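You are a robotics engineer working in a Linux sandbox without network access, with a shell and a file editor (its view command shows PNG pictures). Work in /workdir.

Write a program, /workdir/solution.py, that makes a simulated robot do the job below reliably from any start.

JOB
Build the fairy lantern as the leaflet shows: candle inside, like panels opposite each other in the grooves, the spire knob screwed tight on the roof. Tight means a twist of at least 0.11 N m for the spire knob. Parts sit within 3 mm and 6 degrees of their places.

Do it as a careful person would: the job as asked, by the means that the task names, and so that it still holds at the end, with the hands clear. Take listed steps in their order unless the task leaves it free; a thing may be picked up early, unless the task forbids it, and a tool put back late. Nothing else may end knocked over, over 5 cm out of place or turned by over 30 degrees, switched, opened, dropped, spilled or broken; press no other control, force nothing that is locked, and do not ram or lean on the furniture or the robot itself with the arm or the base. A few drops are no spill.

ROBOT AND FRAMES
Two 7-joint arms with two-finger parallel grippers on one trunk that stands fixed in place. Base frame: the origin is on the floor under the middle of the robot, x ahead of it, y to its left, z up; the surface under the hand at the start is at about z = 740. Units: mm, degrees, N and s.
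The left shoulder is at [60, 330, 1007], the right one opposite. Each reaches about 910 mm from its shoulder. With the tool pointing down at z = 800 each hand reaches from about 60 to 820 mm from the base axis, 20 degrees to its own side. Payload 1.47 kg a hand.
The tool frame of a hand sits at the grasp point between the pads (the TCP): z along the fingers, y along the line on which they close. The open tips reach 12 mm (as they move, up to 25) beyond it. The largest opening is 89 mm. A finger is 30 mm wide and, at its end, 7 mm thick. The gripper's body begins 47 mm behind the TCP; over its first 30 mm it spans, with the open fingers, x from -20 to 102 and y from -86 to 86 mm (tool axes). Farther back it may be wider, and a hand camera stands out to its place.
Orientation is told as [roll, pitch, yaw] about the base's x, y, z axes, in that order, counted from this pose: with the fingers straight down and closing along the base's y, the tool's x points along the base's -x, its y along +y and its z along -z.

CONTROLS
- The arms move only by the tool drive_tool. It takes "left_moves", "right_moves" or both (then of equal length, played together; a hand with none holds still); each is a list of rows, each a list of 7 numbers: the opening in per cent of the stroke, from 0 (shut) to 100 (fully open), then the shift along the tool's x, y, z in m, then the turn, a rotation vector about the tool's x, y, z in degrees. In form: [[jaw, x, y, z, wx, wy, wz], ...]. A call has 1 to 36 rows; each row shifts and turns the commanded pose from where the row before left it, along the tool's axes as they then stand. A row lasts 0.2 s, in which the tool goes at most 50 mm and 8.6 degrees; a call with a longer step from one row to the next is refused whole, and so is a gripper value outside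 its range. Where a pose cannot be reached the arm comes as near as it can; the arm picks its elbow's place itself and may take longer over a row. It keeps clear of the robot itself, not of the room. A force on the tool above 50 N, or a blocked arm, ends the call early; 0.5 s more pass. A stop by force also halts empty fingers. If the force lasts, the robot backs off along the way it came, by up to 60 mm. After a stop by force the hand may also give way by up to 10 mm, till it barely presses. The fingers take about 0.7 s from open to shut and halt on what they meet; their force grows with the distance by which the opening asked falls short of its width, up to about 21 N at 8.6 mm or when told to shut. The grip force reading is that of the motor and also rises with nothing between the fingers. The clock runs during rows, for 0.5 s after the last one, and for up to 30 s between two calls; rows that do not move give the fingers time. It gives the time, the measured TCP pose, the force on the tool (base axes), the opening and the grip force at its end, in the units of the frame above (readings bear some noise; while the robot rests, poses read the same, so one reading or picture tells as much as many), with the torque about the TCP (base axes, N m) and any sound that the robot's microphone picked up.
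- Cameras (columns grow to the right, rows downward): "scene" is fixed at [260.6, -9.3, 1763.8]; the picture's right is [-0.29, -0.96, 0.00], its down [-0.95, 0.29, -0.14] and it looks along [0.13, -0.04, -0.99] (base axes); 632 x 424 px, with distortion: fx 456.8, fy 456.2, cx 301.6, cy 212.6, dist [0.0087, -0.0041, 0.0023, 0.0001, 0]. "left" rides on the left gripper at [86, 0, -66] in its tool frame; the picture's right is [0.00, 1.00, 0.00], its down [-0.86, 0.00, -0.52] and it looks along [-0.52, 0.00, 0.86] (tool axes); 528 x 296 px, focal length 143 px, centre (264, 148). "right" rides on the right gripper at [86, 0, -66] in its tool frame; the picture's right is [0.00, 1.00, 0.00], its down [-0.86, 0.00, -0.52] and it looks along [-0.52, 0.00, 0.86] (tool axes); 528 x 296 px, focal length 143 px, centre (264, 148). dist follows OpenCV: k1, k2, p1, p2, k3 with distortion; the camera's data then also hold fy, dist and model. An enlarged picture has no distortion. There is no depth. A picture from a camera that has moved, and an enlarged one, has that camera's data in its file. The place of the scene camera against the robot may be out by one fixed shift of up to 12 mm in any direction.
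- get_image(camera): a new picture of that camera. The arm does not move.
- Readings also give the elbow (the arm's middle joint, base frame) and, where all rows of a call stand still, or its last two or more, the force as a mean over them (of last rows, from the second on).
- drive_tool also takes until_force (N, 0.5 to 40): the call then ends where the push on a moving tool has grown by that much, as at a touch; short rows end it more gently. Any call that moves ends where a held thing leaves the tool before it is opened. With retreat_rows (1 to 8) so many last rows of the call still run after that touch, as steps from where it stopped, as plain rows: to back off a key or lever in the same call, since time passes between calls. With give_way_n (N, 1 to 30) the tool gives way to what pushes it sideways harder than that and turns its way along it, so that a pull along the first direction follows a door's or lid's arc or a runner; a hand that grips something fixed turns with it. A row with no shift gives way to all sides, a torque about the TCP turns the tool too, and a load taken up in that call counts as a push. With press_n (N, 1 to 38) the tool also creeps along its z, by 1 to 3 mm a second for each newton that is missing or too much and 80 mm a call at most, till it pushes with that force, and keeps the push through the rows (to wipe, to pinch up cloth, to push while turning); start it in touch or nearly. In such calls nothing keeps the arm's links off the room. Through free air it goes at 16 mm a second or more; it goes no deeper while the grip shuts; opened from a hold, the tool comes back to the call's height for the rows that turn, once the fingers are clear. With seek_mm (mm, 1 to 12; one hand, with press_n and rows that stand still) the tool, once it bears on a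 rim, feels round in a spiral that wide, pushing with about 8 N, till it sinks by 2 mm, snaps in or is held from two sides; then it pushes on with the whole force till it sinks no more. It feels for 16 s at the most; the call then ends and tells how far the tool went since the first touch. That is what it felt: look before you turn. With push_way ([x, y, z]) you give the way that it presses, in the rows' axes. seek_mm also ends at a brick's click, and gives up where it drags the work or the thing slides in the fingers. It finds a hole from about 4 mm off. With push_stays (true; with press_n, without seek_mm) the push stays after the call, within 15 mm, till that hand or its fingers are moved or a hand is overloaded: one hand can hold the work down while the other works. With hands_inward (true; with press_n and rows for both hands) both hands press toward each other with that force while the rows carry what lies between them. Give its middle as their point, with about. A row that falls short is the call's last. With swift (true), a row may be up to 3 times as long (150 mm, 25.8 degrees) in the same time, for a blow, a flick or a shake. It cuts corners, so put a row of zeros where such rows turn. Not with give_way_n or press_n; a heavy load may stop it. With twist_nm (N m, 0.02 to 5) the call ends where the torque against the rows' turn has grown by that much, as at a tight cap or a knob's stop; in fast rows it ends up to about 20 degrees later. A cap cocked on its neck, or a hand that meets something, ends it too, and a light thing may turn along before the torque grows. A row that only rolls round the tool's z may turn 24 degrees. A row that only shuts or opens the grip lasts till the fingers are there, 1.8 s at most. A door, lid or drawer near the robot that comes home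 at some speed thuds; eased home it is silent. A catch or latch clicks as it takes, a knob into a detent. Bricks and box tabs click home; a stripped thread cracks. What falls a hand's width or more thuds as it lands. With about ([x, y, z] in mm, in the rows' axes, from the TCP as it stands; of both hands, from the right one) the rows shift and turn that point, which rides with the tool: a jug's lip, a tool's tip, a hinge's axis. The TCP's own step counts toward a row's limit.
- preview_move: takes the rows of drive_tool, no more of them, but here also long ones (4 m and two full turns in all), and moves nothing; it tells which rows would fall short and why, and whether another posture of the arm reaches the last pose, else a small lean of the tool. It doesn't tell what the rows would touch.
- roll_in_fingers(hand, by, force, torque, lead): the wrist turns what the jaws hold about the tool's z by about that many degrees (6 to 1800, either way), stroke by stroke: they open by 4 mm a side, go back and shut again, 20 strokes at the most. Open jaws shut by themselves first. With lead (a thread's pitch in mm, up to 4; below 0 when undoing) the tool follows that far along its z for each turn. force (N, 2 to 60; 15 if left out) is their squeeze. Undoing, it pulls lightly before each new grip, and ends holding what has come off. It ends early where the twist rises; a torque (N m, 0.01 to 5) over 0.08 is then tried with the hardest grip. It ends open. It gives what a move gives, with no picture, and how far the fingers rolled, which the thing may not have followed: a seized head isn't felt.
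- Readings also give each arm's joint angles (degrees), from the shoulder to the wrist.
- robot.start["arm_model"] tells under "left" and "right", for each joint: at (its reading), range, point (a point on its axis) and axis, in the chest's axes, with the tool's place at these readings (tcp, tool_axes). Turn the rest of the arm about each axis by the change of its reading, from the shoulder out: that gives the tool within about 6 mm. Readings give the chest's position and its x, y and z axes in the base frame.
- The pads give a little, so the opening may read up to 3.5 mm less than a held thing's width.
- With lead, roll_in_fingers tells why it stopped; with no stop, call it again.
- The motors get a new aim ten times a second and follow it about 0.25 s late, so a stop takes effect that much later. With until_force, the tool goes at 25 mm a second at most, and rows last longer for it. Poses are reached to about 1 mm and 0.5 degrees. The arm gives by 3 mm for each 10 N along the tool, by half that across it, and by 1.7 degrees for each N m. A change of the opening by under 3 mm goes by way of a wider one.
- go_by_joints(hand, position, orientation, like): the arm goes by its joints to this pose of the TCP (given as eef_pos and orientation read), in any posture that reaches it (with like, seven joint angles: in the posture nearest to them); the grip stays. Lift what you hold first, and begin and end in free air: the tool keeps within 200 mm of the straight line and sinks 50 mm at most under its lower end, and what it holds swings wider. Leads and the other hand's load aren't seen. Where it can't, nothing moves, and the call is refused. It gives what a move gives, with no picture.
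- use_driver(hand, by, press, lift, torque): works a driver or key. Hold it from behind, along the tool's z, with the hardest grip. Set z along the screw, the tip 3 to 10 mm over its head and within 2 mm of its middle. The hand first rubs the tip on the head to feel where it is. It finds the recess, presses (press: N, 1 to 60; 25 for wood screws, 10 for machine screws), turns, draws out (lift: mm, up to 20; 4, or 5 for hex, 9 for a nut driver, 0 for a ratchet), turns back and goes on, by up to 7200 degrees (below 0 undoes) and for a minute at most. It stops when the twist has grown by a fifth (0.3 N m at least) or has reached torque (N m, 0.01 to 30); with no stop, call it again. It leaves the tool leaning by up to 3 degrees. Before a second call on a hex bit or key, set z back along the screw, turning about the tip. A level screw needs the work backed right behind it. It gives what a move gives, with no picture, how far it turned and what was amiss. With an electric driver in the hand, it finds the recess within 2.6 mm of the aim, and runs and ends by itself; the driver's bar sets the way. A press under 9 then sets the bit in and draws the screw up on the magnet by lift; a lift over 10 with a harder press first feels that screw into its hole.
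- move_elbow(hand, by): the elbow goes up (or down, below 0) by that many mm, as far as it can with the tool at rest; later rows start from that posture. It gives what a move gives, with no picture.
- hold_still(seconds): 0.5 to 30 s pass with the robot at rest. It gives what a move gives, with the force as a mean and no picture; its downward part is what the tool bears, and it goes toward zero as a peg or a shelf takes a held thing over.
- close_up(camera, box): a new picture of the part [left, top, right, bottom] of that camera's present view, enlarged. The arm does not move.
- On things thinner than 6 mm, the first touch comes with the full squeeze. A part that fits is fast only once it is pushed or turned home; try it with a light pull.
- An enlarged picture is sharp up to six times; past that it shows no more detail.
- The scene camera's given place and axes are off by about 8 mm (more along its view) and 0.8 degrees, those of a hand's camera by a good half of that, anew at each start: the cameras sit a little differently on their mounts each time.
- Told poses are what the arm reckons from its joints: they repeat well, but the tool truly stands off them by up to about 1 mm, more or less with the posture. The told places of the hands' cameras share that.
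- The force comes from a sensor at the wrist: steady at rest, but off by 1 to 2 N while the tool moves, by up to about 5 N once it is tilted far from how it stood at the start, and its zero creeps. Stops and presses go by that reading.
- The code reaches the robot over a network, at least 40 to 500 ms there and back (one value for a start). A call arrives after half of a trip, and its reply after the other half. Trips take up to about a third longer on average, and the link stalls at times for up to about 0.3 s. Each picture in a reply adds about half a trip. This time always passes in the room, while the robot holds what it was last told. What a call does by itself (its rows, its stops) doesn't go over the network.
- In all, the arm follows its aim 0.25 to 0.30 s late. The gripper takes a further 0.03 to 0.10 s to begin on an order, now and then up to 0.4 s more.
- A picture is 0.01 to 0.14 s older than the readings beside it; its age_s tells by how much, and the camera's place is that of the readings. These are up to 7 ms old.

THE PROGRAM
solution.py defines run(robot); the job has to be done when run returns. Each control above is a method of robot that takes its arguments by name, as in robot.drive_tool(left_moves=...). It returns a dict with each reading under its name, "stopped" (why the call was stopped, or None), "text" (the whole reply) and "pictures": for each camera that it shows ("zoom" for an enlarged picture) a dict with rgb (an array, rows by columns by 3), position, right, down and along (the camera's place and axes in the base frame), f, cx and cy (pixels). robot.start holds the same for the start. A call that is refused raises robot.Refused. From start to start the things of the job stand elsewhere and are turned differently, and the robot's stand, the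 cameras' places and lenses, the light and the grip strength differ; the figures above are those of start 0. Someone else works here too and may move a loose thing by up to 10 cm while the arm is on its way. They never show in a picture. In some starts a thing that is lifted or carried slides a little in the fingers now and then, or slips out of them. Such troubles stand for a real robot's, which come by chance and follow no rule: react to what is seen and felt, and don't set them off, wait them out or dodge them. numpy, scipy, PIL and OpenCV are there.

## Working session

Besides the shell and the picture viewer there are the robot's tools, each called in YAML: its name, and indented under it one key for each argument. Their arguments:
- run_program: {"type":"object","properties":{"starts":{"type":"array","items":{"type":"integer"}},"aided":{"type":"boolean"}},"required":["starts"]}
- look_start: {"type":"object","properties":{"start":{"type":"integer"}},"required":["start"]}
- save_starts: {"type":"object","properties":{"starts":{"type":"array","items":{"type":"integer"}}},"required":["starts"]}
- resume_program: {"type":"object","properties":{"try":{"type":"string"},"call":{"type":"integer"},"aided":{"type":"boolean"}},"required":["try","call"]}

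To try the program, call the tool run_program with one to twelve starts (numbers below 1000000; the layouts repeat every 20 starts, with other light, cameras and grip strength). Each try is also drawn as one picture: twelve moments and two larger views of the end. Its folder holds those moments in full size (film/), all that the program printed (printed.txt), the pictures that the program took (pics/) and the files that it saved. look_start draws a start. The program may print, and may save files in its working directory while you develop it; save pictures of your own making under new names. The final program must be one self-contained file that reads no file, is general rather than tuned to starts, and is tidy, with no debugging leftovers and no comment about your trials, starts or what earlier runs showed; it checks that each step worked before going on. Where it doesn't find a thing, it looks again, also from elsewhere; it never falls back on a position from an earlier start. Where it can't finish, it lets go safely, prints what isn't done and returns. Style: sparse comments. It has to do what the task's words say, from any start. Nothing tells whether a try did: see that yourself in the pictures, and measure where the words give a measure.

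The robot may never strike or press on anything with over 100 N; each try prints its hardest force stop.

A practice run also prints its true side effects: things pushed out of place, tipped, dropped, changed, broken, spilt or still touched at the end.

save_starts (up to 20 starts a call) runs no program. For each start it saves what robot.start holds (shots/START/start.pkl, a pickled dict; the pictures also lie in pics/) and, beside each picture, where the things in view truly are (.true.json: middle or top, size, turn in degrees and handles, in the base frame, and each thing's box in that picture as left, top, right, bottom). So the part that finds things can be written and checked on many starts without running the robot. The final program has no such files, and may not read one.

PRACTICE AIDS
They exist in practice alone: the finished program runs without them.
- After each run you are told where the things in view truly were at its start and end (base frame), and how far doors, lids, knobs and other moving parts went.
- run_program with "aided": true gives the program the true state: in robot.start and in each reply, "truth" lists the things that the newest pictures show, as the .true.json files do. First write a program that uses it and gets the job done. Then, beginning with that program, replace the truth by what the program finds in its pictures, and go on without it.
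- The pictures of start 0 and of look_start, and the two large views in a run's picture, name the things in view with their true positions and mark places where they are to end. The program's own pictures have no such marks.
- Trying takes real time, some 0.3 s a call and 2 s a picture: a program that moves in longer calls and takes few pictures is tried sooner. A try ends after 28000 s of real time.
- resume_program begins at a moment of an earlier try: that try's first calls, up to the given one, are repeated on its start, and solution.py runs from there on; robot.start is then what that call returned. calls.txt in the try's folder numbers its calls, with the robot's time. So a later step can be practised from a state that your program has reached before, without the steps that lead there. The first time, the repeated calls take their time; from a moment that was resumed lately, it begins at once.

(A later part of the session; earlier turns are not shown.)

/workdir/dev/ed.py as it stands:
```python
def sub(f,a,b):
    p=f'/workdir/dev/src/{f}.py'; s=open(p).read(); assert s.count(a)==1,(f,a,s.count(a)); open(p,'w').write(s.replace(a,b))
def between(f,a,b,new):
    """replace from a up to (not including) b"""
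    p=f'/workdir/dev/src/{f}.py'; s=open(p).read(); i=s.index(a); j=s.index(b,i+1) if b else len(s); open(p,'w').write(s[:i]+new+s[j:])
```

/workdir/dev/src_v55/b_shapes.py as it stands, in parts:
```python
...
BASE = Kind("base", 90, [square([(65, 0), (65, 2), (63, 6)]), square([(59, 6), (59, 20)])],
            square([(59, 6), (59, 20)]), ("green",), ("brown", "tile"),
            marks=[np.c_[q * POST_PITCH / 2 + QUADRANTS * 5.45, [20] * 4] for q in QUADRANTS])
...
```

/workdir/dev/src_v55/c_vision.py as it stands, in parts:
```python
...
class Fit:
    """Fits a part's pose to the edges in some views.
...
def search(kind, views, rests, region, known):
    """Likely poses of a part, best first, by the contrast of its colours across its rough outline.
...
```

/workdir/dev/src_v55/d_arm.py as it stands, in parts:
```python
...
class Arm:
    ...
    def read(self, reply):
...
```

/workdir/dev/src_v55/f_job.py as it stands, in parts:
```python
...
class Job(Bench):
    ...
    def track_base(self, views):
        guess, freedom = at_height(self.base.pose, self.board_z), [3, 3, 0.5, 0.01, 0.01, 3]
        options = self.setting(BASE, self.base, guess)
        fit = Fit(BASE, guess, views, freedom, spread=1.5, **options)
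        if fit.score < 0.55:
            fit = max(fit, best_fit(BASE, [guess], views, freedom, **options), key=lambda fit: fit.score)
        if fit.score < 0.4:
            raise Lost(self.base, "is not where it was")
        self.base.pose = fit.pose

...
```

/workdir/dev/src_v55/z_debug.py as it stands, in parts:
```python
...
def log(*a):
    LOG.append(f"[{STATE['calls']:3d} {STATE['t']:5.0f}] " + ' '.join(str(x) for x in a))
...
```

run_program:
  starts: [1502,1503,1506,1509,1512,1513,1514,1516,1519,1508]

```text
start 1502: the program ran to its end; ended at 1134 s after 503 calls; force stops 0; side effects: none; picture: runs/055_start1502/film.png
truly, at the start (base frame, mm): electric candle middle [299.0, 29.0, 777.0], turned -106.0 degrees; grooved post middle [330.0, 95.0, 813.0], turned -90.0 degrees; grooved post middle [400.0, 95.0, 813.0], turned -90.0 degrees; grooved post middle [470.0, 95.0, 813.0], turned -90.0 degrees; grooved post middle [540.0, 95.0, 813.0], turned -90.0 degrees; moon panel middle [327.0, 197.0, 803.0], turned -90.0 degrees; star panel middle [397.0, 197.0, 803.0], turned -90.0 degrees; moon panel middle [537.0, 197.0, 803.0], turned -90.0 degrees; star panel middle [467.0, 197.0, 803.0], turned -90.0 degrees; lantern roof middle [472.0, -247.0, 785.0], turned 8.0 degrees; spire knob middle [362.0, -234.0, 770.0], turned 146.0 degrees; lantern base middle [445.0, -65.0, 761.0], turned -90.0 degrees; lantern project board middle [435.0, -65.0, 754.0], turned -90.0 degrees; lantern leaflet middle [766.0, -50.0, 873.0], turned -75.0 degrees; purple t-shirt middle [625.0, 444.0, 775.0], its own corners (two of the hem, then the upper outer ends) [[668.0, 444.0, 745.0], [625.0, 460.0, 745.0], [576.0, 524.0, 745.0], [636.0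, 338.0, 747.0]], the middle of its top edge [575.0, 419.0, 745.0], 20% lying open; shirt basket middle [620.0, 440.0, 765.0], turned -90.0 degrees
truly, at the end (base frame, mm): electric candle middle [446.0, -65.0, 791.0], turned -137.0 degrees; grooved post middle [402.0, -107.0, 821.0], turned -1.0 degrees; grooved post middle [403.0, -21.0, 821.0], turned 179.0 degrees; grooved post middle [489.0, -22.0, 821.0], turned -91.0 degrees; grooved post middle [488.0, -108.0, 821.0], turned 179.0 degrees; moon panel middle [488.0, -66.0, 820.0], turned -92.0 degrees; star panel middle [444.0, -108.0, 820.0], turned 179.0 degrees; moon panel middle [402.0, -64.0, 820.0], turned -91.0 degrees; star panel middle [446.0, -22.0, 820.0], turned -2.0 degrees; lantern roof middle [445.0, -65.0, 905.0], turned -2.0 degrees; spire knob middle [445.0, -65.0, 950.0], turned -62.0 degrees; green t-shirt middle [615.0, -574.0, 775.0], its own corners (two of the hem, then the upper outer ends) [[572.0, -574.0, 745.0], [615.0, -590.0, 745.0], [664.0, -654.0, 745.0], [604.0, -468.0, 747.0]], the middle of its top edge [665.0, -549.0, 745.0], 20% lying open; shirt basket middle [620.0, -570.0, 765.0], turned -90.0 degrees; purple t-shirt middle [625.0, 444.0, 775.0], its own corners (two of the hem, then the upper outer ends) [[668.0, 444.0, 745.0], [625.0, 460.0, 745.0], [576.0, 524.0, 745.0], [636.0, 338.0, 747.0]], the middle of its top edge [575.0, 419.0, 745.0], 20% lying open; shirt basket middle [620.0, 440.0, 765.0], turned -90.0 degrees
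Trying again: a post slipped out of the fingers.
Trying again: a post slipped out of the fingers.
Trying again: a roof slipped out of the fingers.
The lantern is built.
t 1134 calls 503 cpu 229

start 1503: the program ran to its end; ended at 1389 s after 617 calls; force stops 0; side effects: none; picture: runs/055_start1503/film.png
truly, at the start (base frame, mm): electric candle middle [308.0, -177.0, 777.0], turned -80.0 degrees; grooved post middle [330.0, 95.0, 813.0], turned -90.0 degrees; grooved post middle [400.0, 95.0, 813.0], turned -90.0 degrees; grooved post middle [470.0, 95.0, 813.0], turned -90.0 degrees; grooved post middle [540.0, 95.0, 813.0], turned -90.0 degrees; moon panel middle [327.0, 197.0, 803.0], turned -90.0 degrees; star panel middle [397.0, 197.0, 803.0], turned -90.0 degrees; moon panel middle [537.0, 197.0, 803.0], turned -90.0 degrees; star panel middle [467.0, 197.0, 803.0], turned -90.0 degrees; lantern roof middle [460.0, -337.0, 785.0], turned 103.0 degrees; spire knob middle [258.0, -158.0, 759.0], turned 14.0 degrees; lantern base middle [445.0, -65.0, 761.0], turned -90.0 degrees; lantern project board middle [435.0, -65.0, 754.0], turned -90.0 degrees; lantern leaflet middle [770.0, -99.0, 873.0], turned -84.0 degrees; purple t-shirt middle [625.0, 444.0, 775.0], its own corners (two of the hem, then the upper outer ends) [[668.0, 444.0, 745.0], [625.0, 460.0, 745.0], [576.0, 524.0, 745.0], [636.0, 338.0, 747.0]], the middle of its top edge [574.0, 420.0, 745.0], 20% lying open; shirt basket middle [620.0, 440.0, 765.0], turned -90.0 degrees
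truly, at the end (base frame, mm): electric candle middle [445.0, -66.0, 791.0], turned 160.0 degrees; grooved post middle [403.0, -22.0, 821.0], turned -1.0 degrees; grooved post middle [402.0, -107.0, 821.0], turned -2.0 degrees; grooved post middle [489.0, -23.0, 821.0], turned -92.0 degrees; grooved post middle [488.0, -109.0, 821.0], turned 179.0 degrees; moon panel middle [488.0, -66.0, 820.0], turned -91.0 degrees; star panel middle [444.0, -108.0, 820.0], turned 179.0 degrees; moon panel middle [402.0, -64.0, 820.0], turned -91.0 degrees; star panel middle [446.0, -22.0, 820.0], turned -1.0 degrees; lantern roof middle [445.0, -65.0, 905.0], turned -2.0 degrees; spire knob middle [445.0, -65.0, 950.0], turned -63.0 degrees; green t-shirt middle [616.0, -574.0, 775.0], its own corners (two of the hem, then the upper outer ends) [[572.0, -574.0, 745.0], [615.0, -590.0, 745.0], [664.0, -654.0, 745.0], [605.0, -468.0, 747.0]], the middle of its top edge [666.0, -549.0, 745.0], 20% lying open; shirt basket middle [620.0, -570.0, 765.0], turned -90.0 degrees; purple t-shirt middle [625.0, 444.0, 775.0], its own corners (two of the hem, then the upper outer ends) [[668.0, 444.0, 745.0], [625.0, 460.0, 745.0], [576.0, 524.0, 745.0], [636.0, 338.0, 747.0]], the middle of its top edge [574.0, 420.0, 745.0], 20% lying open; shirt basket middle [620.0, 440.0, 765.0], turned -90.0 degrees
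Trying again: a post slipped out of the fingers.
Trying again: a moon panel slipped out of the fingers.
Trying again: a moon panel is not where it was.
Trying again: a moon panel was not gripped well.
Trying again: a roof slipped out of the fingers.
Trying again: a base is not where it was.
The lantern is built.
t 1388 calls 617 cpu 315

start 1506: the program ran to its end; ended at 1072 s after 468 calls; force stops 0; side effects: none; picture: runs/055_start1506/film.png
truly, at the start (base frame, mm): electric candle middle [172.0, 216.0, 758.0], turned 83.0 degrees; grooved post middle [280.0, 245.0, 813.0], turned -90.0 degrees; grooved post middle [350.0, 245.0, 813.0], turned -90.0 degrees; grooved post middle [420.0, 245.0, 813.0], turned -90.0 degrees; grooved post middle [490.0, 245.0, 813.0], turned -90.0 degrees; moon panel middle [277.0, 347.0, 803.0], turned -90.0 degrees; star panel middle [347.0, 347.0, 803.0], turned -90.0 degrees; moon panel middle [487.0, 347.0, 803.0], turned -90.0 degrees; star panel middle [417.0, 347.0, 803.0], turned -90.0 degrees; lantern roof middle [471.0, -150.0, 785.0], turned 126.0 degrees; spire knob middle [206.0, 141.0, 762.0], turned -121.0 degrees; green t-shirt middle [565.0, -424.0, 775.0], its own corners (two of the hem, then the upper outer ends) [[522.0, -424.0, 745.0], [565.0, -440.0, 745.0], [614.0, -504.0, 745.0], [554.0, -318.0, 747.0]], the middle of its top edge [615.0, -399.0, 745.0], 20% lying open; shirt basket middle [570.0, -420.0, 765.0], turned -90.0 degrees; purple t-shirt middle [575.0, 594.0, 775.0], its own corners (two of the hem, then the upper outer ends) [[618.0, 594.0, 745.0], [575.0, 610.0, 745.0], [526.0, 674.0, 745.0], [586.0, 488.0, 747.0]], the middle of its top edge [525.0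, 569.0, 745.0], 20% lying open; shirt basket middle [570.0, 590.0, 765.0], turned -90.0 degrees; folded teal t-shirt middle [830.0, -380.0, 771.0], turned -89.0 degrees
truly, at the end (base frame, mm): grooved post middle [353.0, 128.0, 821.0], turned -91.0 degrees; grooved post middle [352.0, 42.0, 821.0], turned -91.0 degrees; grooved post middle [438.0, 41.0, 821.0], turned 89.0 degrees; grooved post middle [439.0, 127.0, 821.0], turned -91.0 degrees; moon panel middle [352.0, 85.0, 820.0], turned -90.0 degrees; star panel middle [394.0, 41.0, 820.0], turned 0.0 degrees; moon panel middle [438.0, 84.0, 820.0], turned 89.0 degrees; star panel middle [396.0, 128.0, 820.0], turned -1.0 degrees; lantern roof middle [395.0, 84.0, 905.0], turned 179.0 degrees; spire knob middle [395.0, 84.0, 950.0], turned 65.0 degrees; green t-shirt middle [565.0, -424.0, 775.0], its own corners (two of the hem, then the upper outer ends) [[522.0, -424.0, 745.0], [565.0, -440.0, 745.0], [614.0, -504.0, 745.0], [554.0, -318.0, 747.0]], the middle of its top edge [615.0, -399.0, 745.0], 20% lying open; purple t-shirt middle [575.0, 594.0, 775.0], its own corners (two of the hem, then the upper outer ends) [[618.0, 594.0, 745.0], [575.0, 610.0, 745.0], [526.0, 674.0, 745.0], [586.0, 488.0, 747.0]], the middle of its top edge [525.0, 569.0, 745.0], 20% lying open; shirt basket middle [570.0, -420.0, 765.0], turned -90.0 degrees; shirt basket middle [570.0, 590.0, 765.0], turned -90.0 degrees; folded teal t-shirt middle [830.0, -380.0, 771.0], turned -89.0 degrees
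Trying again: a post slipped out of the fingers.
Trying again: a roof slipped out of the fingers.
The lantern is built.
t 1072 calls 468 cpu 203

start 1509: the program ran to its end; ended at 1071 s after 474 calls; force stops 0; side effects: none; picture: runs/055_start1509/film.png
truly, at the start (base frame, mm): electric candle middle [579.0, -19.0, 777.0], turned -86.0 degrees; grooved post middle [330.0, 145.0, 813.0], turned -90.0 degrees; grooved post middle [400.0, 145.0, 813.0], turned -90.0 degrees; grooved post middle [470.0, 145.0, 813.0], turned -90.0 degrees; grooved post middle [540.0, 145.0, 813.0], turned -90.0 degrees; moon panel middle [327.0, 247.0, 803.0], turned -90.0 degrees; star panel middle [397.0, 247.0, 803.0], turned -90.0 degrees; moon panel middle [537.0, 247.0, 803.0], turned -90.0 degrees; star panel middle [467.0, 247.0, 803.0], turned -90.0 degrees; lantern roof middle [535.0, -227.0, 785.0], turned -172.0 degrees; spire knob middle [409.0, -294.0, 770.0], turned -180.0 degrees; lantern base middle [445.0, -15.0, 761.0], turned -90.0 degrees; lantern project board middle [435.0, -15.0, 754.0], turned -90.0 degrees
truly, at the end (base frame, mm): electric candle middle [445.0, -15.0, 791.0], turned -25.0 degrees; grooved post middle [402.0, -58.0, 821.0], turned 0.0 degrees; grooved post middle [402.0, 28.0, 821.0], turned -91.0 degrees; grooved post middle [488.0, 27.0, 821.0], turned -90.0 degrees; grooved post middle [488.0, -58.0, 821.0], turned 88.0 degrees; moon panel middle [402.0, -14.0, 820.0], turned -91.0 degrees; star panel middle [445.0, -58.0, 820.0], turned -1.0 degrees; moon panel middle [488.0, -16.0, 820.0], turned 89.0 degrees; star panel middle [446.0, 28.0, 820.0], turned -1.0 degrees; lantern roof middle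 [445.0, -15.0, 905.0], turned -2.0 degrees; spire knob middle [445.0, -15.0, 950.0], turned -69.0 degrees; green t-shirt middle [616.0, -524.0, 775.0], its own corners (two of the hem, then the upper outer ends) [[572.0, -524.0, 745.0], [615.0, -540.0, 745.0], [664.0, -604.0, 745.0], [605.0, -418.0, 747.0]], the middle of its top edge [666.0, -499.0, 745.0], 20% lying open; shirt basket middle [620.0, -520.0, 765.0], turned -90.0 degrees; purple t-shirt middle [625.0, 494.0, 775.0], its own corners (two of the hem, then the upper outer ends) [[668.0, 494.0, 745.0], [625.0, 510.0, 745.0], [576.0, 574.0, 745.0], [635.0, 388.0, 747.0]], the middle of its top edge [574.0, 470.0, 745.0], 20% lying open; shirt basket middle [620.0, 490.0, 765.0], turned -90.0 degrees
Trying again: a candle slipped out of the fingers.
Trying again: a post slipped out of the fingers.
Trying again: a spire knob is not where it was.
The lantern is built.
t 1071 calls 474 cpu 198

start 1512: the program ran to its end; ended at 1221 s after 509 calls; force stops 0; side effects: none; picture: runs/055_start1512/film.png
truly, at the start (base frame, mm): electric candle middle [327.0, 103.0, 758.0], turned -88.0 degrees; grooved post middle [430.0, 95.0, 813.0], turned -90.0 degrees; grooved post middle [500.0, 95.0, 813.0], turned -90.0 degrees; grooved post middle [570.0, 95.0, 813.0], turned -90.0 degrees; grooved post middle [640.0, 95.0, 813.0], turned -90.0 degrees; moon panel middle [427.0, 197.0, 803.0], turned -90.0 degrees; star panel middle [497.0, 197.0, 803.0], turned -90.0 degrees; moon panel middle [637.0, 197.0, 803.0], turned -90.0 degrees; star panel middle [567.0, 197.0, 803.0], turned -90.0 degrees; lantern roof middle [580.0, -340.0, 785.0], turned 175.0 degrees; spire knob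 middle [652.0, -152.0, 770.0], turned -128.0 degrees; lantern base middle [545.0, -65.0, 761.0], turned -90.0 degrees; lantern project board middle [535.0, -65.0, 754.0], turned -90.0 degrees; lantern leaflet middle [851.0, 44.0, 873.0], turned -91.0 degrees
truly, at the end (base frame, mm): electric candle middle [545.0, -65.0, 791.0], turned 146.0 degrees; grooved post middle [503.0, -21.0, 821.0], turned -1.0 degrees; grooved post middle [502.0, -107.0, 821.0], turned -1.0 degrees; grooved post middle [589.0, -22.0, 821.0], turned -91.0 degrees; grooved post middle [588.0, -108.0, 821.0], turned 89.0 degrees; moon panel middle [502.0, -64.0, 820.0], turned -91.0 degrees; star panel middle [545.0, -108.0, 820.0], turned -1.0 degrees; moon panel middle [588.0, -66.0, 820.0], turned 89.0 degrees; star panel middle [546.0, -22.0, 820.0], turned -1.0 degrees; lantern roof middle [545.0, -65.0, 905.0], turned 178.0 degrees; spire knob middle [545.0, -65.0, 950.0], turned -138.0 degrees; green t-shirt middle [716.0, -574.0, 775.0], its own corners (two of the hem, then the upper outer ends) [[672.0, -574.0, 745.0], [715.0, -590.0, 745.0], [764.0, -654.0, 745.0], [705.0, -468.0, 747.0]], the middle of its top edge [766.0, -549.0, 745.0], 20% lying open; shirt basket middle [720.0, -570.0, 765.0], turned -90.0 degrees
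Trying again: a post slipped out of the fingers.
Trying again: a spire knob slipped out of the fingers.
Trying again: a spire knob is not where it was.
The lantern is built.
t 1221 calls 509 cpu 217

start 1513: the program ran to its end; ended at 1042 s after 439 calls; force stops 0; side effects: none; picture: runs/055_start1513/film.png
truly, at the start (base frame, mm): electric candle middle [303.0, 31.0, 766.0], turned 122.0 degrees; grooved post middle [380.0, 195.0, 813.0], turned -90.0 degrees; grooved post middle [450.0, 195.0, 813.0], turned -90.0 degrees; grooved post middle [520.0, 195.0, 813.0], turned -90.0 degrees; grooved post middle [590.0, 195.0, 813.0], turned -90.0 degrees; moon panel middle [377.0, 297.0, 803.0], turned -90.0 degrees; star panel middle [447.0, 297.0, 803.0], turned -90.0 degrees; moon panel middle [587.0, 297.0, 803.0], turned -90.0 degrees; star panel middle [517.0, 297.0, 803.0], turned -90.0 degrees; lantern roof middle [504.0, -165.0, 785.0], turned 140.0 degrees; spire knob middle [290.0, -165.0, 759.0], turned -99.0 degrees; lantern base middle [495.0, 35.0, 761.0], turned -90.0 degrees; lantern project board middle [485.0, 35.0, 754.0], turned -90.0 degrees
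truly, at the end (base frame, mm): electric candle middle [495.0, 36.0, 791.0], turned 32.0 degrees; grooved post middle [453.0, 79.0, 821.0], turned -91.0 degrees; grooved post middle [452.0, -7.0, 821.0], turned 89.0 degrees; grooved post middle [538.0, -8.0, 821.0], turned 89.0 degrees; grooved post middle [539.0, 78.0, 821.0], turned -91.0 degrees; moon panel middle [452.0, 36.0, 820.0], turned -91.0 degrees; star panel middle [495.0, -8.0, 820.0], turned -2.0 degrees; moon panel middle [538.0, 35.0, 820.0], turned 89.0 degrees; star panel middle [496.0, 78.0, 820.0], turned -1.0 degrees; lantern roof middle [495.0, 35.0, 905.0], turned 89.0 degrees; spire knob middle [495.0, 35.0, 950.0], turned 16.0 degrees; green t-shirt middle [666.0, -474.0, 775.0], its own corners (two of the hem, then the upper outer ends) [[622.0, -474.0, 745.0], [665.0, -490.0, 745.0], [714.0, -554.0, 745.0], [655.0, -368.0, 747.0]], the middle of its top edge [716.0, -449.0, 745.0], 20% lying open; shirt basket middle [670.0, -470.0, 765.0], turned -90.0 degrees; purple t-shirt middle [675.0, 544.0, 775.0], its own corners (two of the hem, then the upper outer ends) [[718.0, 544.0, 745.0], [675.0, 560.0, 745.0], [626.0, 624.0, 745.0], [685.0, 438.0, 747.0]], the middle of its top edge [624.0, 520.0, 745.0], 20% lying open; shirt basket middle [670.0, 540.0, 765.0], turned -90.0 degrees
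Trying again: a post slipped out of the fingers.
Trying again: a roof slipped out of the fingers.
The lantern is built.
t 1042 calls 439 cpu 177

start 1514: the program ran to its end; ended at 1108 s after 457 calls; force stops 0; side effects: none; picture: runs/055_start1514/film.png
truly, at the start (base frame, mm): electric candle middle [296.0, -220.0, 777.0], turned -30.0 degrees; grooved post middle [330.0, 45.0, 813.0], turned -90.0 degrees; grooved post middle [400.0, 45.0, 813.0], turned -90.0 degrees; grooved post middle [470.0, 45.0, 813.0], turned -90.0 degrees; grooved post middle [540.0, 45.0, 813.0], turned -90.0 degrees; moon panel middle [327.0, 147.0, 803.0], turned -90.0 degrees; star panel middle [397.0, 147.0, 803.0], turned -90.0 degrees; moon panel middle [537.0, 147.0, 803.0], turned -90.0 degrees; star panel middle [467.0, 147.0, 803.0], turned -90.0 degrees; lantern roof middle [457.0, -302.0, 785.0], turned 47.0 degrees; spire knob middle [292.0, -307.0, 770.0], turned 121.0 degrees; lantern base middle [445.0, -115.0, 761.0], turned -90.0 degrees; lantern project board middle [435.0, -115.0, 754.0], turned -90.0 degrees
truly, at the end (base frame, mm): electric candle middle [448.0, -117.0, 791.0], turned 180.0 degrees; grooved post middle [405.0, -160.0, 821.0], turned -1.0 degrees; grooved post middle [405.0, -74.0, 821.0], turned 89.0 degrees; grooved post middle [491.0, -75.0, 821.0], turned -91.0 degrees; grooved post middle [490.0, -161.0, 821.0], turned 179.0 degrees; moon panel middle [405.0, -117.0, 820.0], turned -91.0 degrees; star panel middle [449.0, -75.0, 820.0], turned -1.0 degrees; moon panel middle [491.0, -119.0, 820.0], turned -91.0 degrees; star panel middle [447.0, -161.0, 820.0], turned 0.0 degrees; lantern roof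 middle [448.0, -118.0, 905.0], turned -92.0 degrees; spire knob middle [448.0, -118.0, 950.0], turned 67.0 degrees; green t-shirt middle [616.0, -624.0, 775.0], its own corners (two of the hem, then the upper outer ends) [[572.0, -624.0, 745.0], [615.0, -640.0, 745.0], [664.0, -704.0, 745.0], [605.0, -518.0, 747.0]], the middle of its top edge [666.0, -599.0, 745.0], 20% lying open; shirt basket middle [620.0, -620.0, 765.0], turned -90.0 degrees; purple t-shirt middle [625.0, 394.0, 775.0], its own corners (two of the hem, then the upper outer ends) [[668.0, 394.0, 745.0], [625.0, 410.0, 745.0], [576.0, 474.0, 745.0], [636.0, 288.0, 747.0]], the middle of its top edge [574.0, 370.0, 745.0], 20% lying open
Trying again: a post slipped out of the fingers.
Trying again: a spire knob slipped out of the fingers.
The lantern is built.
t 1108 calls 457 cpu 184

start 1516: the program ran to its end; ended at 1341 s after 539 calls; force stops 0; side effects: none; picture: runs/055_start1516/film.png
truly, at the start (base frame, mm): electric candle middle [327.0, -96.0, 758.0], turned -87.0 degrees; grooved post middle [430.0, 45.0, 813.0], turned -90.0 degrees; grooved post middle [500.0, 45.0, 813.0], turned -90.0 degrees; grooved post middle [570.0, 45.0, 813.0], turned -90.0 degrees; grooved post middle [640.0, 45.0, 813.0], turned -90.0 degrees; moon panel middle [427.0, 147.0, 803.0], turned -90.0 degrees; star panel middle [497.0, 147.0, 803.0], turned -90.0 degrees; moon panel middle [637.0, 147.0, 803.0], turned -90.0 degrees; star panel middle [567.0, 147.0, 803.0], turned -90.0 degrees; lantern roof middle [621.0, -359.0, 785.0], turned -116.0 degrees; spire knob middle [356.0, -260.0, 762.0], turned -95.0 degrees; lantern base middle [545.0, -115.0, 761.0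], turned -90.0 degrees; lantern project board middle [535.0, -115.0, 754.0], turned -90.0 degrees; purple t-shirt middle [725.0, 394.0, 775.0], its own corners (two of the hem, then the upper outer ends) [[768.0, 394.0, 745.0], [725.0, 410.0, 745.0], [676.0, 474.0, 745.0], [736.0, 288.0, 747.0]], the middle of its top edge [674.0, 370.0, 745.0], 20% lying open; shirt basket middle [720.0, 390.0, 765.0], turned -90.0 degrees
truly, at the end (base frame, mm): electric candle middle [545.0, -114.0, 791.0], turned 93.0 degrees; grooved post middle [503.0, -71.0, 821.0], turned -91.0 degrees; grooved post middle [589.0, -72.0, 821.0], turned -90.0 degrees; grooved post middle [502.0, -157.0, 821.0], turned -1.0 degrees; grooved post middle [588.0, -158.0, 821.0], turned 89.0 degrees; moon panel middle [588.0, -116.0, 820.0], turned -92.0 degrees; star panel middle [544.0, -158.0, 820.0], turned -1.0 degrees; moon panel middle [502.0, -113.0, 820.0], turned -92.0 degrees; star panel middle [546.0, -72.0, 820.0], turned -2.0 degrees; lantern roof middle [545.0, -115.0, 905.0], turned 88.0 degrees; spire knob middle [545.0, -115.0, 950.0], turned 154.0 degrees; green t-shirt middle [716.0, -624.0, 775.0], its own corners (two of the hem, then the upper outer ends) [[672.0, -624.0, 745.0], [715.0, -640.0, 745.0], [764.0, -704.0, 745.0], [705.0, -518.0, 747.0]], the middle of its top edge [766.0, -599.0, 745.0], 20% lying open; shirt basket middle [720.0, -620.0, 765.0], turned -90.0 degrees
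Trying again: a post slipped out of the fingers.
Trying again: a star panel slipped out of the fingers.
Trying again: a spire knob is not where it was.
Trying again: a spire knob slipped out of the fingers.
The lantern is built.
t 1341 calls 539 cpu 262

start 1519: the program ran to its end; ended at 1307 s after 533 calls; force stops 0; side effects: none; picture: runs/055_start1519/film.png
truly, at the start (base frame, mm): electric candle middle [381.0, 83.0, 777.0], turned 179.0 degrees; grooved post middle [380.0, 145.0, 813.0], turned -90.0 degrees; grooved post middle [450.0, 145.0, 813.0], turned -90.0 degrees; grooved post middle [520.0, 145.0, 813.0], turned -90.0 degrees; grooved post middle [590.0, 145.0, 813.0], turned -90.0 degrees; moon panel middle [377.0, 247.0, 803.0], turned -90.0 degrees; star panel middle [447.0, 247.0, 803.0], turned -90.0 degrees; moon panel middle [587.0, 247.0, 803.0], turned -90.0 degrees; star panel middle [517.0, 247.0, 803.0], turned -90.0 degrees; lantern roof middle [484.0, -274.0, 785.0], turned -6.0 degrees; spire knob middle [446.0, -145.0, 770.0], turned -179.0 degrees; lantern base middle [495.0, -15.0, 761.0], turned -90.0 degrees; lantern project board middle [485.0, -15.0, 754.0], turned -90.0 degrees
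truly, at the end (base frame, mm): electric candle middle [496.0, -15.0, 791.0], turned -91.0 degrees; grooved post middle [451.0, -57.0, 821.0], turned -1.0 degrees; grooved post middle [537.0, -58.0, 821.0], turned 89.0 degrees; grooved post middle [539.0, 28.0, 821.0], turned -90.0 degrees; grooved post middle [453.0, 29.0, 821.0], turned -91.0 degrees; moon panel middle [538.0, -16.0, 820.0], turned -92.0 degrees; star panel middle [494.0, -58.0, 820.0], turned -2.0 degrees; moon panel middle [452.0, -13.0, 820.0], turned 88.0 degrees; star panel middle [496.0, 28.0, 820.0], turned -2.0 degrees; lantern roof middle [495.0, -15.0, 905.0], turned -92.0 degrees; spire knob middle [495.0, -15.0, 950.0], turned 20.0 degrees; green t-shirt middle [666.0, -524.0, 775.0], its own corners (two of the hem, then the upper outer ends) [[622.0, -524.0, 745.0], [665.0, -540.0, 745.0], [714.0, -604.0, 745.0], [655.0, -418.0, 747.0]], the middle of its top edge [716.0, -499.0, 745.0], 20% lying open; shirt basket middle [670.0, -520.0, 765.0], turned -90.0 degrees; purple t-shirt middle [675.0, 494.0, 775.0], its own corners (two of the hem, then the upper outer ends) [[718.0, 494.0, 745.0], [675.0, 510.0, 745.0], [626.0, 574.0, 745.0], [685.0, 388.0, 747.0]], the middle of its top edge [624.0, 470.0, 745.0], 20% lying open; shirt basket middle [670.0, 490.0, 765.0], turned -90.0 degrees
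Trying again: a post slipped out of the fingers.
Trying again: a post slipped out of the fingers.
Trying again: a roof slipped out of the fingers.
Trying again: a roof slipped out of the fingers.
Trying again: a roof is not where it was.
The lantern is built.
t 1307 calls 533 cpu 294

start 1508: the program ran to its end; ended at 1034 s after 461 calls; force stops 0; side effects: none; picture: runs/055_start1508/film.png
truly, at the start (base frame, mm): electric candle middle [558.0, 73.0, 777.0], turned 99.0 degrees; grooved post middle [330.0, 195.0, 813.0], turned -90.0 degrees; grooved post middle [400.0, 195.0, 813.0], turned -90.0 degrees; grooved post middle [470.0, 195.0, 813.0], turned -90.0 degrees; grooved post middle [540.0, 195.0, 813.0], turned -90.0 degrees; moon panel middle [327.0, 297.0, 803.0], turned -90.0 degrees; star panel middle [397.0, 297.0, 803.0], turned -90.0 degrees; moon panel middle [537.0, 297.0, 803.0], turned -90.0 degrees; star panel middle [467.0, 297.0, 803.0], turned -90.0 degrees; lantern roof middle [348.0, -236.0, 785.0], turned 152.0 degrees; spire knob middle [576.0, -51.0, 770.0], turned 95.0 degrees; lantern base middle [445.0, 35.0, 761.0], turned -90.0 degrees; purple t-shirt middle [625.0, 544.0, 775.0], its own corners (two of the hem, then the upper outer ends) [[668.0, 544.0, 745.0], [625.0, 560.0, 745.0], [576.0, 624.0, 745.0], [636.0, 438.0, 747.0]], the middle of its top edge [575.0, 519.0, 745.0], 20% lying open; lantern project board middle [435.0, 35.0, 754.0], turned -90.0 degrees; shirt basket middle [620.0, 540.0, 765.0], turned -90.0 degrees; lantern leaflet middle [714.0, -61.0, 873.0], turned -88.0 degrees
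truly, at the end (base frame, mm): electric candle middle [446.0, 34.0, 791.0], turned 87.0 degrees; grooved post middle [403.0, 78.0, 821.0], turned 90.0 degrees; grooved post middle [402.0, -8.0, 821.0], turned -1.0 degrees; grooved post middle [488.0, -9.0, 821.0], turned 90.0 degrees; grooved post middle [489.0, 77.0, 821.0], turned -91.0 degrees; moon panel middle [402.0, 35.0, 820.0], turned -91.0 degrees; star panel middle [444.0, -9.0, 820.0], turned -1.0 degrees; moon panel middle [488.0, 34.0, 820.0], turned 89.0 degrees; star panel middle [446.0, 78.0, 820.0], turned -2.0 degrees; lantern roof middle [445.0, 35.0, 905.0], turned -2.0 degrees; spire knob middle [445.0, 35.0, 950.0], turned -4.0 degrees; green t-shirt middle [615.0, -474.0, 775.0], its own corners (two of the hem, then the upper outer ends) [[572.0, -474.0, 745.0], [615.0, -490.0, 745.0], [664.0, -554.0, 745.0], [604.0, -368.0, 747.0]], the middle of its top edge [665.0, -449.0, 745.0], 20% lying open; shirt basket middle [620.0, -470.0, 765.0], turned -90.0 degrees; purple t-shirt middle [625.0, 544.0, 775.0], its own corners (two of the hem, then the upper outer ends) [[668.0, 544.0, 745.0], [625.0, 560.0, 745.0], [576.0, 624.0, 745.0], [636.0, 438.0, 747.0]], the middle of its top edge [575.0, 519.0, 745.0], 20% lying open; shirt basket middle [620.0, 540.0, 765.0], turned -90.0 degrees
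Trying again: a candle sits 12.4 mm and 0.8 degrees off.
Trying again: a post slipped out of the fingers.
The lantern is built.
t 1034 calls 461 cpu 168
```

```bash
cd /workdir; python3 dev/summ.py 055_start1508 055_start1503 055_start1519 | cut -c1-200; grep -n "candle sits" -B14 -A12 runs/055_start1508/log.txt | cut -c1-190;  grep -n "base is not" -B5 -A4 runs/055_start1503/log.txt | cut -c1-190
```

```text
== 055_start1508 The lantern is built.
   [ 80 171] NOTE plan {('candle', 1), ('post', 4)}
   [ 81 178] NOTE forced drop candle row 19 of 24 [444.8 35.2 784.6]
    cand/l sl18 dz2;
   [ 93 194] TROUBLE in inspect : a candle sits 12.4 mm and 0.8 degrees off
    cand/r; post/l+p; post/l; post/l+p;
   [194 390] NOTE forced drop post row 8 of 12 [401.8 77. 784.8]
   [194 390] TROUBLE in cross : a post slipped out of the fingers
   [201 399] find_again [402.4 146.7 774.6] lean 87.3 yaw -65.0 cpu 26.2
    post/l/p90/c95 relay
   [231 487] hand_over done 
    post/l/p90/c95+p x2; moon/l; moon/l/c41; star/l; star/l; roof/r/p-15; spir/l dz7; [460  1026] 
== 055_start1503 The lantern is built.
   [ 74 148] NOTE plan {('roof', 1), ('post', 2)}
    cand/l; post/l;
   [117 225] NOTE forced drop post row 10 of 17 [ 402.2 -107.5 842.8]
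   [117 225] TROUBLE in cross : a post slipped out of the fingers
   [128 243] find_again [409.8 -84.1 830.3] lean 0.1 yaw 79.0 cpu 27.7
    post/r; post/l; post/l; moon/l;
   [240 477] STOP drive_tool stopped in row 24 (right hand): the held thing left the tool; the commanded pose is now the measured one
   [240 477] TROUBLE in cross : a moon panel slipped out of the fingers
   [249 492] find_again [410.6 20.6 789.4] lean 42.1 yaw -97.6 cpu 24.7
    moon/l/p90/c132 relay
   [265 550] hand_over done 
   [271 568] MISSED [ 276.1 -157.6 1010.6] yaw 180 left tcp [ 275.5 -156.5 982.8] yaw 180 tip [ -0.3 -89.5] w 88.8 F [-0.8 0.1 0.4] Mz -0.1 J [-55 -26 145 118 -78 80 139]
   [276 577] TROUBLE in examine : a moon panel is not where it was
   [286 594] find_again [ 399.7 -157. 764.1] lean 88.6 yaw 88.5 cpu 24.5
    moon/r/p90/c206 relay
   [308 658] TROUBLE in seize : a moon panel was not gripped well
   [315 668] find_again [ 399.5 -154.7 763.7] lean 88.7 yaw 88.1 cpu 27.7
    moon/r/p90/c221 relay
   [349 758] hand_over done 
    moon/r/p90/c218 x2; star/l; star/l;
   [426 916] NOTE forced drop roof row 16 of 32 [ 451.3 -174.3 906. ]
   [426 916] TROUBLE in cross : a roof slipped out of the fingers
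   [432 926] find_again [ 452.9 -202.9 784.4] lean 0.3 yaw 99.6 cpu 27.5
   [451 992] TROUBLE in put : a base is not where it was
   [455 1006] MISSED [ 501.7 -119.6 1110.9] yaw 135 left tcp [ 500.7 -119. 1098.8] yaw 135 tip [ 0.1 -0.1] w 88.8 F [0.3 0.9 0.7] Mz 0.01 J [ 42 49 18 22 -14 110 3]
   [462 1016] find_again [444.8 -64.9 761. ] lean 0.0 yaw 0.0 cpu 32.9
    roof/l; spir/l/c46 dz7; [615  1381] 
== 055_start1519 The lantern is built.
   [ 78 165] NOTE plan {('post', 2), ('roof', 1)}
    cand/l/p-15;
   [101 208] STOP drive_tool stopped in row 10 (left hand): the held thing left the tool; the commanded pose is now the measured one
   [101 208] TROUBLE in cross : a post slipped out of the fingers
   [108 218] find_again [558.6 156.3 775.7] lean 85.6 yaw 99.7 cpu 36.1
   [123 276] NOTE forced drop post row 2 of 18 [504.2 94.7 813.4]
   [123 276] TROUBLE in cross : a post slipped out of the fingers
   [130 286] find_again [520.3 145.2 813.4] lean 0.4 yaw 94.1 cpu 32.3
    post/l+p sl3; post/l; post/r; post/r/p-90/c99 relay
   [236 527] hand_over done 
    post/r/p-90/c102+p x2; moon/l; moon/l sl3 dz2; star/l; star/l;
   [354 779] TROUBLE in fetch : a roof slipped out of the fingers
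   [361 789] find_again [ 483.8 -273.9 783.9] lean 0.1 yaw 83.3 cpu 26.6
   [378 851] NOTE forced drop roof row 6 of 29 [ 486.4 -214.8 893.9]
   [378 851] TROUBLE in cross : a roof slipped out of the fingers
   [385 862] find_again [ 486.6 -225.2 784.5] lean 0.3 yaw -37.0 cpu 28.3
   [402 931] TROUBLE in fetch : a roof is not where it was
   [403 933] MISSED [ 486.2 -225.1 980.1] yaw -127 left tcp [ 485.8 -224.6 943.9] yaw -127 tip [-0. -0.4] w 50.1 F [-0.4 0.2 -0.8] Mz 0.02 J [ 58 65 -28 22 25 95 101]
   [412 949] find_again [ 567.5 -227.1 784.7] lean 0.2 yaw 50.5 cpu 26.6
    roof/l/p15; spir/l/c41 dz6; [531  1299] 
27-[ 64   105] plan candle cost 17.3 left at [558.5  73.3 775.6] pitch 0 w 37 -> [ 0.  0. 14.] cpu 4.2
28-[ 72   152]    fit candle views [22, 23] sc 0.75 [72 81] seen 337 moved [-0.2 -0.4  1.1  0.8  4.6 -0. ] [558.1  72.9 776.6] lean 0.2 yaw 0.0 
29-[ 72   152] plan candle cost 16.8 left at [558.1  72.9 776.6] pitch 0 w 37 -> [ 0.  0. 14.] cpu 3.7
30-[ 76   164]    fit candle views [22, 23, 24] sc 0.77 [72 81 80] seen 504 moved [-0.  -0.   0.   0.1 -0.1  0. ] [558.1  72.9 776.6] lean 0.1 yaw -0.0 
31-[ 79   170] seize left tcp [558.5  72.8 786.3] yaw 30 tip [-0.1 -0. ] w 36.7 F [ 0.1 -0.4  0.1] Mz 0.01 J [  25   31    3  106   -2   43 -122] 
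32-[ 80   171] NOTE plan {('candle', 1), ('post', 4)}
33-[ 81   178] NOTE forced drop candle row 19 of 24 [444.8  35.2 784.6]
34-[ 85   183] track_load slid 18.1 [445.   35.2 793. ] lean 0.2 yaw 149.9  
35-[ 85   183]    fit base views [25] sc 0.85 [88] seen 471 moved [-0.1 -0.1 -0.4 -0.  -0.   0. ] [445.1  34.7 760.4] lean 0.0 yaw -0.0 
36-[ 87   186]    drive 6 {'until_force': 6.0} STOPPED left tcp [445.8  34.6 820.7] yaw 180 tip [-0.1  0. ] w 36.4 F [ 0.3 -0.2  0.5] Mz 0.01 J [ 48  15 -11 124   4  41  34]
37-[ 87   186] put dz 2.0 left tcp [445.8  34.6 820.7] yaw 180 tip [-0.1  0. ] w 36.4 F [ 0.3 -0.2  0.5] Mz 0.01 J [ 48  15 -11 124   4  41  34] 
38-[ 93   194]    fit base views [26, 27] sc 0.87 [87 87] seen 1321 moved [-0.   0.2 -0.1  0.  -0.  -0. ] [445.   34.9 760.7] lean 0.0 yaw -0.1 
39-[ 93   194]    fit candle views [26, 27] sc 0.09 [10 10] seen 223 moved [ 0.  0. -0. -0.  0. -0.] [445.1  35.  791.2] lean 0.0 yaw -0.1 
40-[ 93   194]    fit candle views [26, 27] sc 0.83 [87 85] seen 215 moved [11.1 -0.2  5.4 -0.2  0.8 -0. ] [456.2  34.7 796.7] lean 0.8 yaw -0.1 
41:[ 93   194] TROUBLE in inspect : a candle sits 12.4 mm and 0.8 degrees off
42-[ 93   194] look_over ok 
43-[ 93   194] plan candle cost 21.2 right at [456.2  34.7 796.7] pitch 0 w 37 -> [ 0.  0. 14.] cpu 4.5
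44-[100   211]    fit candle views [28, 29] sc 0.85 [87 88] seen 331 moved [ 1.  -0.7  0.4  0.2 -0.8 -0. ] [457.2  34.  797. ] lean 0.1 yaw -0.1 
45-[100   211] plan candle cost 19.9 right at [457.2  34.  797. ] pitch 0 w 37 -> [ 0.  0. 14.] cpu 4.8
46-[104   222]    fit candle views [28, 29, 30] sc 0.87 [87 88 88] seen 496 moved [-0.1  0.1 -0.2  0.1  0.1  0. ] [457.1  34.1 796.8] lean 0.1 yaw 0.0 
47-[107   227] seize right tcp [457.   33.8 806.5] yaw -30 tip [-0.2  0.1] w 36.7 F [ 0.2  0.  -0.2] Mz -0.01 J [  39   25    4  112   -2   43 -106] 
48-[110   234] track_load slid 0.0 [445.2  34.2 811.5] lean 0.2 yaw -150.0  
49-[110   234]    fit base views [31] sc 0.84 [87] seen 434 moved [ 0.5 -1.  -0.2 -0.   0.  -0.1] [445.5  33.9 760.6] lean 0.0 yaw -0.1 
50-[112   237]    drive 6 {'until_force': 6.0} STOPPED right tcp [446.   34.1 800.6] yaw -180 tip [ 0.  -0.1] w 36.7 F [-0.1  0.   0.1] Mz 0.0 J [ 62  26 -19 114  12  42  35]
51-[112   237] put dz -0.3 right tcp [446.   34.1 800.6] yaw -180 tip [ 0.  -0.1] w 36.7 F [-0.1  0.   0.1] Mz 0.0 J [ 62  26 -19 114  12  42  35] 
52-[118   245]    fit base views [32, 33] sc 0.87 [88 87] seen 1320 moved [-0.3  0.4 -0.3  0.  -0.   0.1] [445.3  34.4 760.5] lean 0.0 yaw -0.1 
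53-[118   245]    fit candle views [32, 33] sc 0.83 [87 87] seen 223 moved [ 0.5 -0.4 -0.1 -0.   0.2 -0. ] [445.7  34.  790.9] lean 0.2 yaw -0.1 
211-[445   978]    fit roof views [124, 125, 126] sc 0.86 [86 85 88] seen 1241 moved [-0.1  0.1 -0.2  0.1  0.1  0. ] [ 453.  -202.9  784.9] lean 0.0 yaw 99.6 
212-[448   984] seize right tcp [ 455.8 -211.1  819.2] yaw -80 tip [29.5  5. ] w 30.0 F [-2.1 -2.1  9.9] Mz -0.03 J [   7    8   -2  137   43   47 -128] 
213-[451   992] track_load slid 3.0 [445.  -64.3 926.9] lean 0.3 yaw 0.4  
214-[451   992]    fit base views [127] sc 0.00 [0] seen 0 moved [0. 0. 0. 0. 0. 0.] [444.8 -65.4 760.9] lean 0.0 yaw 0.1 
215-[451   992]    fit base views [127] sc 0.00 [0] seen 0 moved [0. 0. 0. 0. 0. 0.] [444.8 -65.4 760.9] lean 0.0 yaw 0.1 
216:[451   992] TROUBLE in put : a base is not where it was
217-[455  1006] MISSED [ 501.7 -119.6 1110.9] yaw 135 left tcp [ 500.7 -119.  1098.8] yaw 135 tip [ 0.1 -0.1] w 88.8 F [0.3 0.9 0.7] Mz 0.01 J [ 42  49  18  22 -14 110   3]
218-[462  1016] find_again [444.8 -64.9 761. ] lean 0.0 yaw 0.0  cpu 32.9
219-[467  1060]    drive 9 {'until_force': 4} STOPPED right tcp [ 454.6 -210.7  828.6] yaw -81 tip [29.2  4.8] w 30.0 F [-0.2 -1.1 -0.8] Mz -0.03 J [ -12    6   17  138   40   47 -125]
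220-[474  1072]    fit base views [131, 132] sc 0.76 [75 78] seen 3308 moved [ 0.1 -0.3  0.1 -0.  -0.   0. ] [444.8 -65.2 761. ] lean 0.0 yaw 0.0 
```

```bash
cd /workdir; cat > /tmp/a.py <<'E'
import glob,re,collections
D=collections.defaultdict(list)
for f in sorted(glob.glob('/workdir/runs/05[2-5]*/log.txt')):
    L=open(f).read().split('\n'); kind=None
    for i,l in enumerate(L):
        m=re.search(r'plan (.*?) cost .* pitch (-?\d+)',l)
        if m: kind=m.group(1); p=m.group(2)
        m=re.search(r'fit base views \[\d+\] sc ([\d.]+) .* seen (\d+)',l)
        if m and 'track_load' in L[i-1]: D[kind].append((int(m.group(2)),float(m.group(1)),p))
for k,v in D.items(): print(k,len(v),sorted(v)[:10],'min score',sorted(v,key=lambda e:e[1])[:5])
E
python3 /tmp/a.py
```

```text
candle 43 [(315, 0.7, '70'), (337, 0.76, '70'), (352, 0.7, '70'), (411, 0.85, '0'), (416, 0.85, '0'), (418, 0.85, '0'), (421, 0.85, '-15'), (421, 0.86, '-15'), (421, 0.86, '0'), (424, 0.85, '0')] min score [(352, 0.7, '70'), (315, 0.7, '70'), (337, 0.76, '70'), (444, 0.84, '0'), (434, 0.84, '0')]
post 169 [(671, 0.83, '0'), (693, 0.84, '0'), (699, 0.86, '0'), (704, 0.85, '0'), (705, 0.84, '0'), (709, 0.84, '0'), (709, 0.87, '0'), (710, 0.86, '0'), (710, 0.86, '0'), (710, 0.86, '0')] min score [(968, 0.8, '0'), (967, 0.8, '0'), (849, 0.8, '0'), (944, 0.81, '0'), (841, 0.81, '0')]
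moon panel 94 [(873, 0.8, '30'), (989, 0.77, '15'), (1025, 0.78, '15'), (1057, 0.8, '0'), (1070, 0.76, '0'), (1071, 0.75, '0'), (1071, 0.78, '0'), (1074, 0.8, '0'), (1075, 0.78, '0'), (1079, 0.78, '0')] min score [(1191, 0.66, '0'), (1164, 0.69, '-90'), (1168, 0.69, '0'), (1173, 0.69, '0'), (1141, 0.7, '0')]
star panel 80 [(1178, 0.79, '0'), (1184, 0.81, '0'), (1188, 0.79, '0'), (1190, 0.77, '0'), (1192, 0.75, '0'), (1194, 0.82, '0'), (1199, 0.79, '0'), (1200, 0.78, '0'), (1200, 0.79, '0'), (1202, 0.77, '0')] min score [(1280, 0.68, '0'), (1274, 0.71, '0'), (1220, 0.72, '0'), (1286, 0.72, '0'), (1282, 0.72, '0')]
roof 41 [(0, 0.0, '15'), (0, 0.0, '30'), (131, 0.79, '15'), (136, 0.78, '15'), (141, 0.8, '15'), (147, 0.8, '15'), (331, 0.6, '0'), (339, 0.65, '0'), (340, 0.65, '0'), (343, 0.64, '0')] min score [(0, 0.0, '30'), (0, 0.0, '15'), (355, 0.53, '0'), (331, 0.6, '0'), (343, 0.64, '0')]
spire knob 40 [(536, 0.71, '0'), (538, 0.72, '0'), (538, 0.79, '0'), (540, 0.77, '0'), (541, 0.78, '0'), (544, 0.78, '0'), (578, 0.75, '0'), (579, 0.76, '0'), (591, 0.78, '0'), (596, 0.77, '0')] min score [(601, 0.69, '0'), (600, 0.71, '0'), (536, 0.71, '0'), (538, 0.72, '0'), (700, 0.72, '0')]
```

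```bash
cd /workdir; cat > /tmp/e.py <<'E'
exec(open('/workdir/dev/ed.py').read())
sub('f_job','''        fit = Fit(BASE, guess, views, freedom, spread=1.5, **options)
        if fit.score < 0.55:
''','''        fit = Fit(BASE, guess, views, freedom, spread=1.5, **options)
        if fit.seen < 60:  # the load hides it
            return
        if fit.score < 0.55:
''')
E
python3 /tmp/e.py; grep -n "fit base views \[[0-9]*\] sc 0.00" -B3 -A8 runs/05[2-4]*/log.txt | cut -c1-200; python3 dev/summ.py 055_start1502 055_start1506 055_start1509 055_start1512 055_start1513 055_start1514 055_start1516 | grep -v "NOTE\|slipped\|hand_over" | cut -c1-170
```

```text
== 055_start1502 The lantern is built.
    cand/l; post/l;
   [131 249] find_again [427.1 -13.2 778.9] lean 89.5 yaw 165.5 cpu 32.6
    post/l/p90/c98 relay
    post/l/p90/c97;
   [190 398] STOP drive_tool stopped in row 9 (left hand): the held thing left the tool; the commanded pose is now the measured one
   [201 415] find_again [396.2 12.5 774. ] lean 71.7 yaw -95.0 cpu 25.6
    post/l+p; post/l/p90/c105 relay
    post/r/p-90/c104+p dz120; moon/l; moon/r; star/l; star/l;
   [386 812] find_again [ 465.6 -200.2 795.5] lean 7.1 yaw 47.7 cpu 24.9
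    roof/r/p15; spir/r dz6; [502  1127] 
== 055_start1506 The lantern is built.
    cand/l/p110/c292 relay
    cand/l; post/l; post/l;
   [167 342] find_again [332.4 195. 774.5] lean 87.4 yaw -98.6 cpu 30.6
    post/r+p; post/r/p90/c113 relay
    post/r/p90/c116+p dz120; moon/l; moon/l/p15/c68; star/l; star/l;
   [349 744] find_again [ 458.5 -106.2 785.2] lean 0.0 yaw 30.1 cpu 33.9
    roof/l;
   [384 849] MISSED [163.3 134.3 826.1] yaw -172 right tcp [199.8 156. 992.7] yaw -155 tip [ 2.7 -18.2] w 46.7 F [-0.1 0.3 -0.7] Mz -0.02 J [ 61 2 20 113 -21 61 66]
    spir/r/c54 dz7; [467  1064] 
== 055_start1509 The lantern is built.
   [ 91 193] find_again [536.4 -70.8 769.2] lean 90.1 yaw 71.2 cpu 15.9
    cand/r/p70/c141; post/l+p; post/l;
   [180 375] find_again [415.7 62.3 774.6] lean 72.0 yaw -86.5 cpu 33.1
    post/l+p; post/l/p90/c103 relay
    post/l/p90/c103+p x2; moon/l; moon/r; star/l; star/l; roof/r;
   [377 807] TROUBLE in fetch : a spire knob is not where it was
   [385 818] find_again [ 331.7 -297.6 770.9] lean 1.4 yaw 0.0 cpu 15.2
    spir/r/c50 dz7; [473  1063] 
== 055_start1512 The lantern is built.
    cand/r/p-30/c62; post/l; post/l; post/l;
   [178 373] find_again [444.6 4.2 759.9] lean 89.9 yaw -168.7 cpu 29.6
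    post/r/p90/c98 relay
    post/r/p90/c97 x2 sl3 dz-2; moon/l; moon/l; star/l; star/l; roof/r; spir/r/p30/c104 relay
   [378 854] find_again [ 555.5 -217.9 759.7] lean 116.7 yaw -7.2 cpu 8.2
    spir/r/p90/c258 relay
   [409 944] MISSED [ 576.3 -153.8 1041.6] yaw -105 left tcp [ 575.2 -153.2 1017.2] yaw -105 tip [-14.6 3.7] w 88.8 F [-1.5 -0.2 -1.2] Mz 0.08 J [ 38 55 0 28 14 90 114]
   [413 953] TROUBLE in fetch : a spire knob is not where it was
   [421 966] find_again [ 628.3 -318. 771.3] lean 1.1 yaw 0.0 cpu 15.6
    spir/r/c52 dz6; [507  1213] 
== 055_start1513 The lantern is built.
    cand/l; post/l;
   [123 255] find_again [379.7 195.8 813.2] lean 0.3 yaw -178.7 cpu 25.4
    post/l+p; post/l; post/r; moon/l; moon/l; star/l; star/l;
   [310 686] find_again [ 502.9 -161.8 785. ] lean 0.2 yaw -130.0 cpu 28.1
    roof/r; spir/l dz7; [437  1033] 
== 055_start1514 The lantern is built.
    cand/l; post/l; post/l+p;
   [153 322] find_again [427.7 -41. 771. ] lean 76.2 yaw -132.4 cpu 28.4
    post/l+p; post/r/p-90/c108 relay
    post/r/p-90/c104 dz121; moon/l; moon/l; star/l; star/l; roof/r;
   [351 793] find_again [ 383.3 -198.1 771. ] lean 0.8 yaw -0.0 cpu 8.6
    spir/r/p-30/c133 relay spir/r dz7; [455  1099] 
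== 055_start1516 The lantern is built.
    cand/l/p70/c63; post/r; post/l; post/l+p;
   [183 387] find_again [429.9 45.5 813.5] lean 0.1 yaw 90.7 cpu 25.6
    post/r+p; moon/r; moon/l;
   [281 623] STOP drive_tool stopped in row 16 (right hand): the held thing left the tool; the commanded pose is now the measured one
   [289 638] find_again [509.4 17.9 762.7] lean 94.9 yaw 90.0 cpu 29.7
    star/r sl3 sl3 dz-4; star/l/p115/c144 relay
    star/l/p115/c143 x2; roof/r sl3; spir/r/p-30/c116 relay
   [401 935] TROUBLE in fetch : a spire knob is not where it was
   [409 948] find_again [ 590.3 -224.1 770.1] lean 3.3 yaw 0.0 cpu 11.0
    spir/r/p-30/c170 relay
   [448 1062] find_again [ 543.2 -303.3 770.1] lean 0.8 yaw 0.0 cpu 12.2
    spir/r/c56 dz6; [538  1334] 
```

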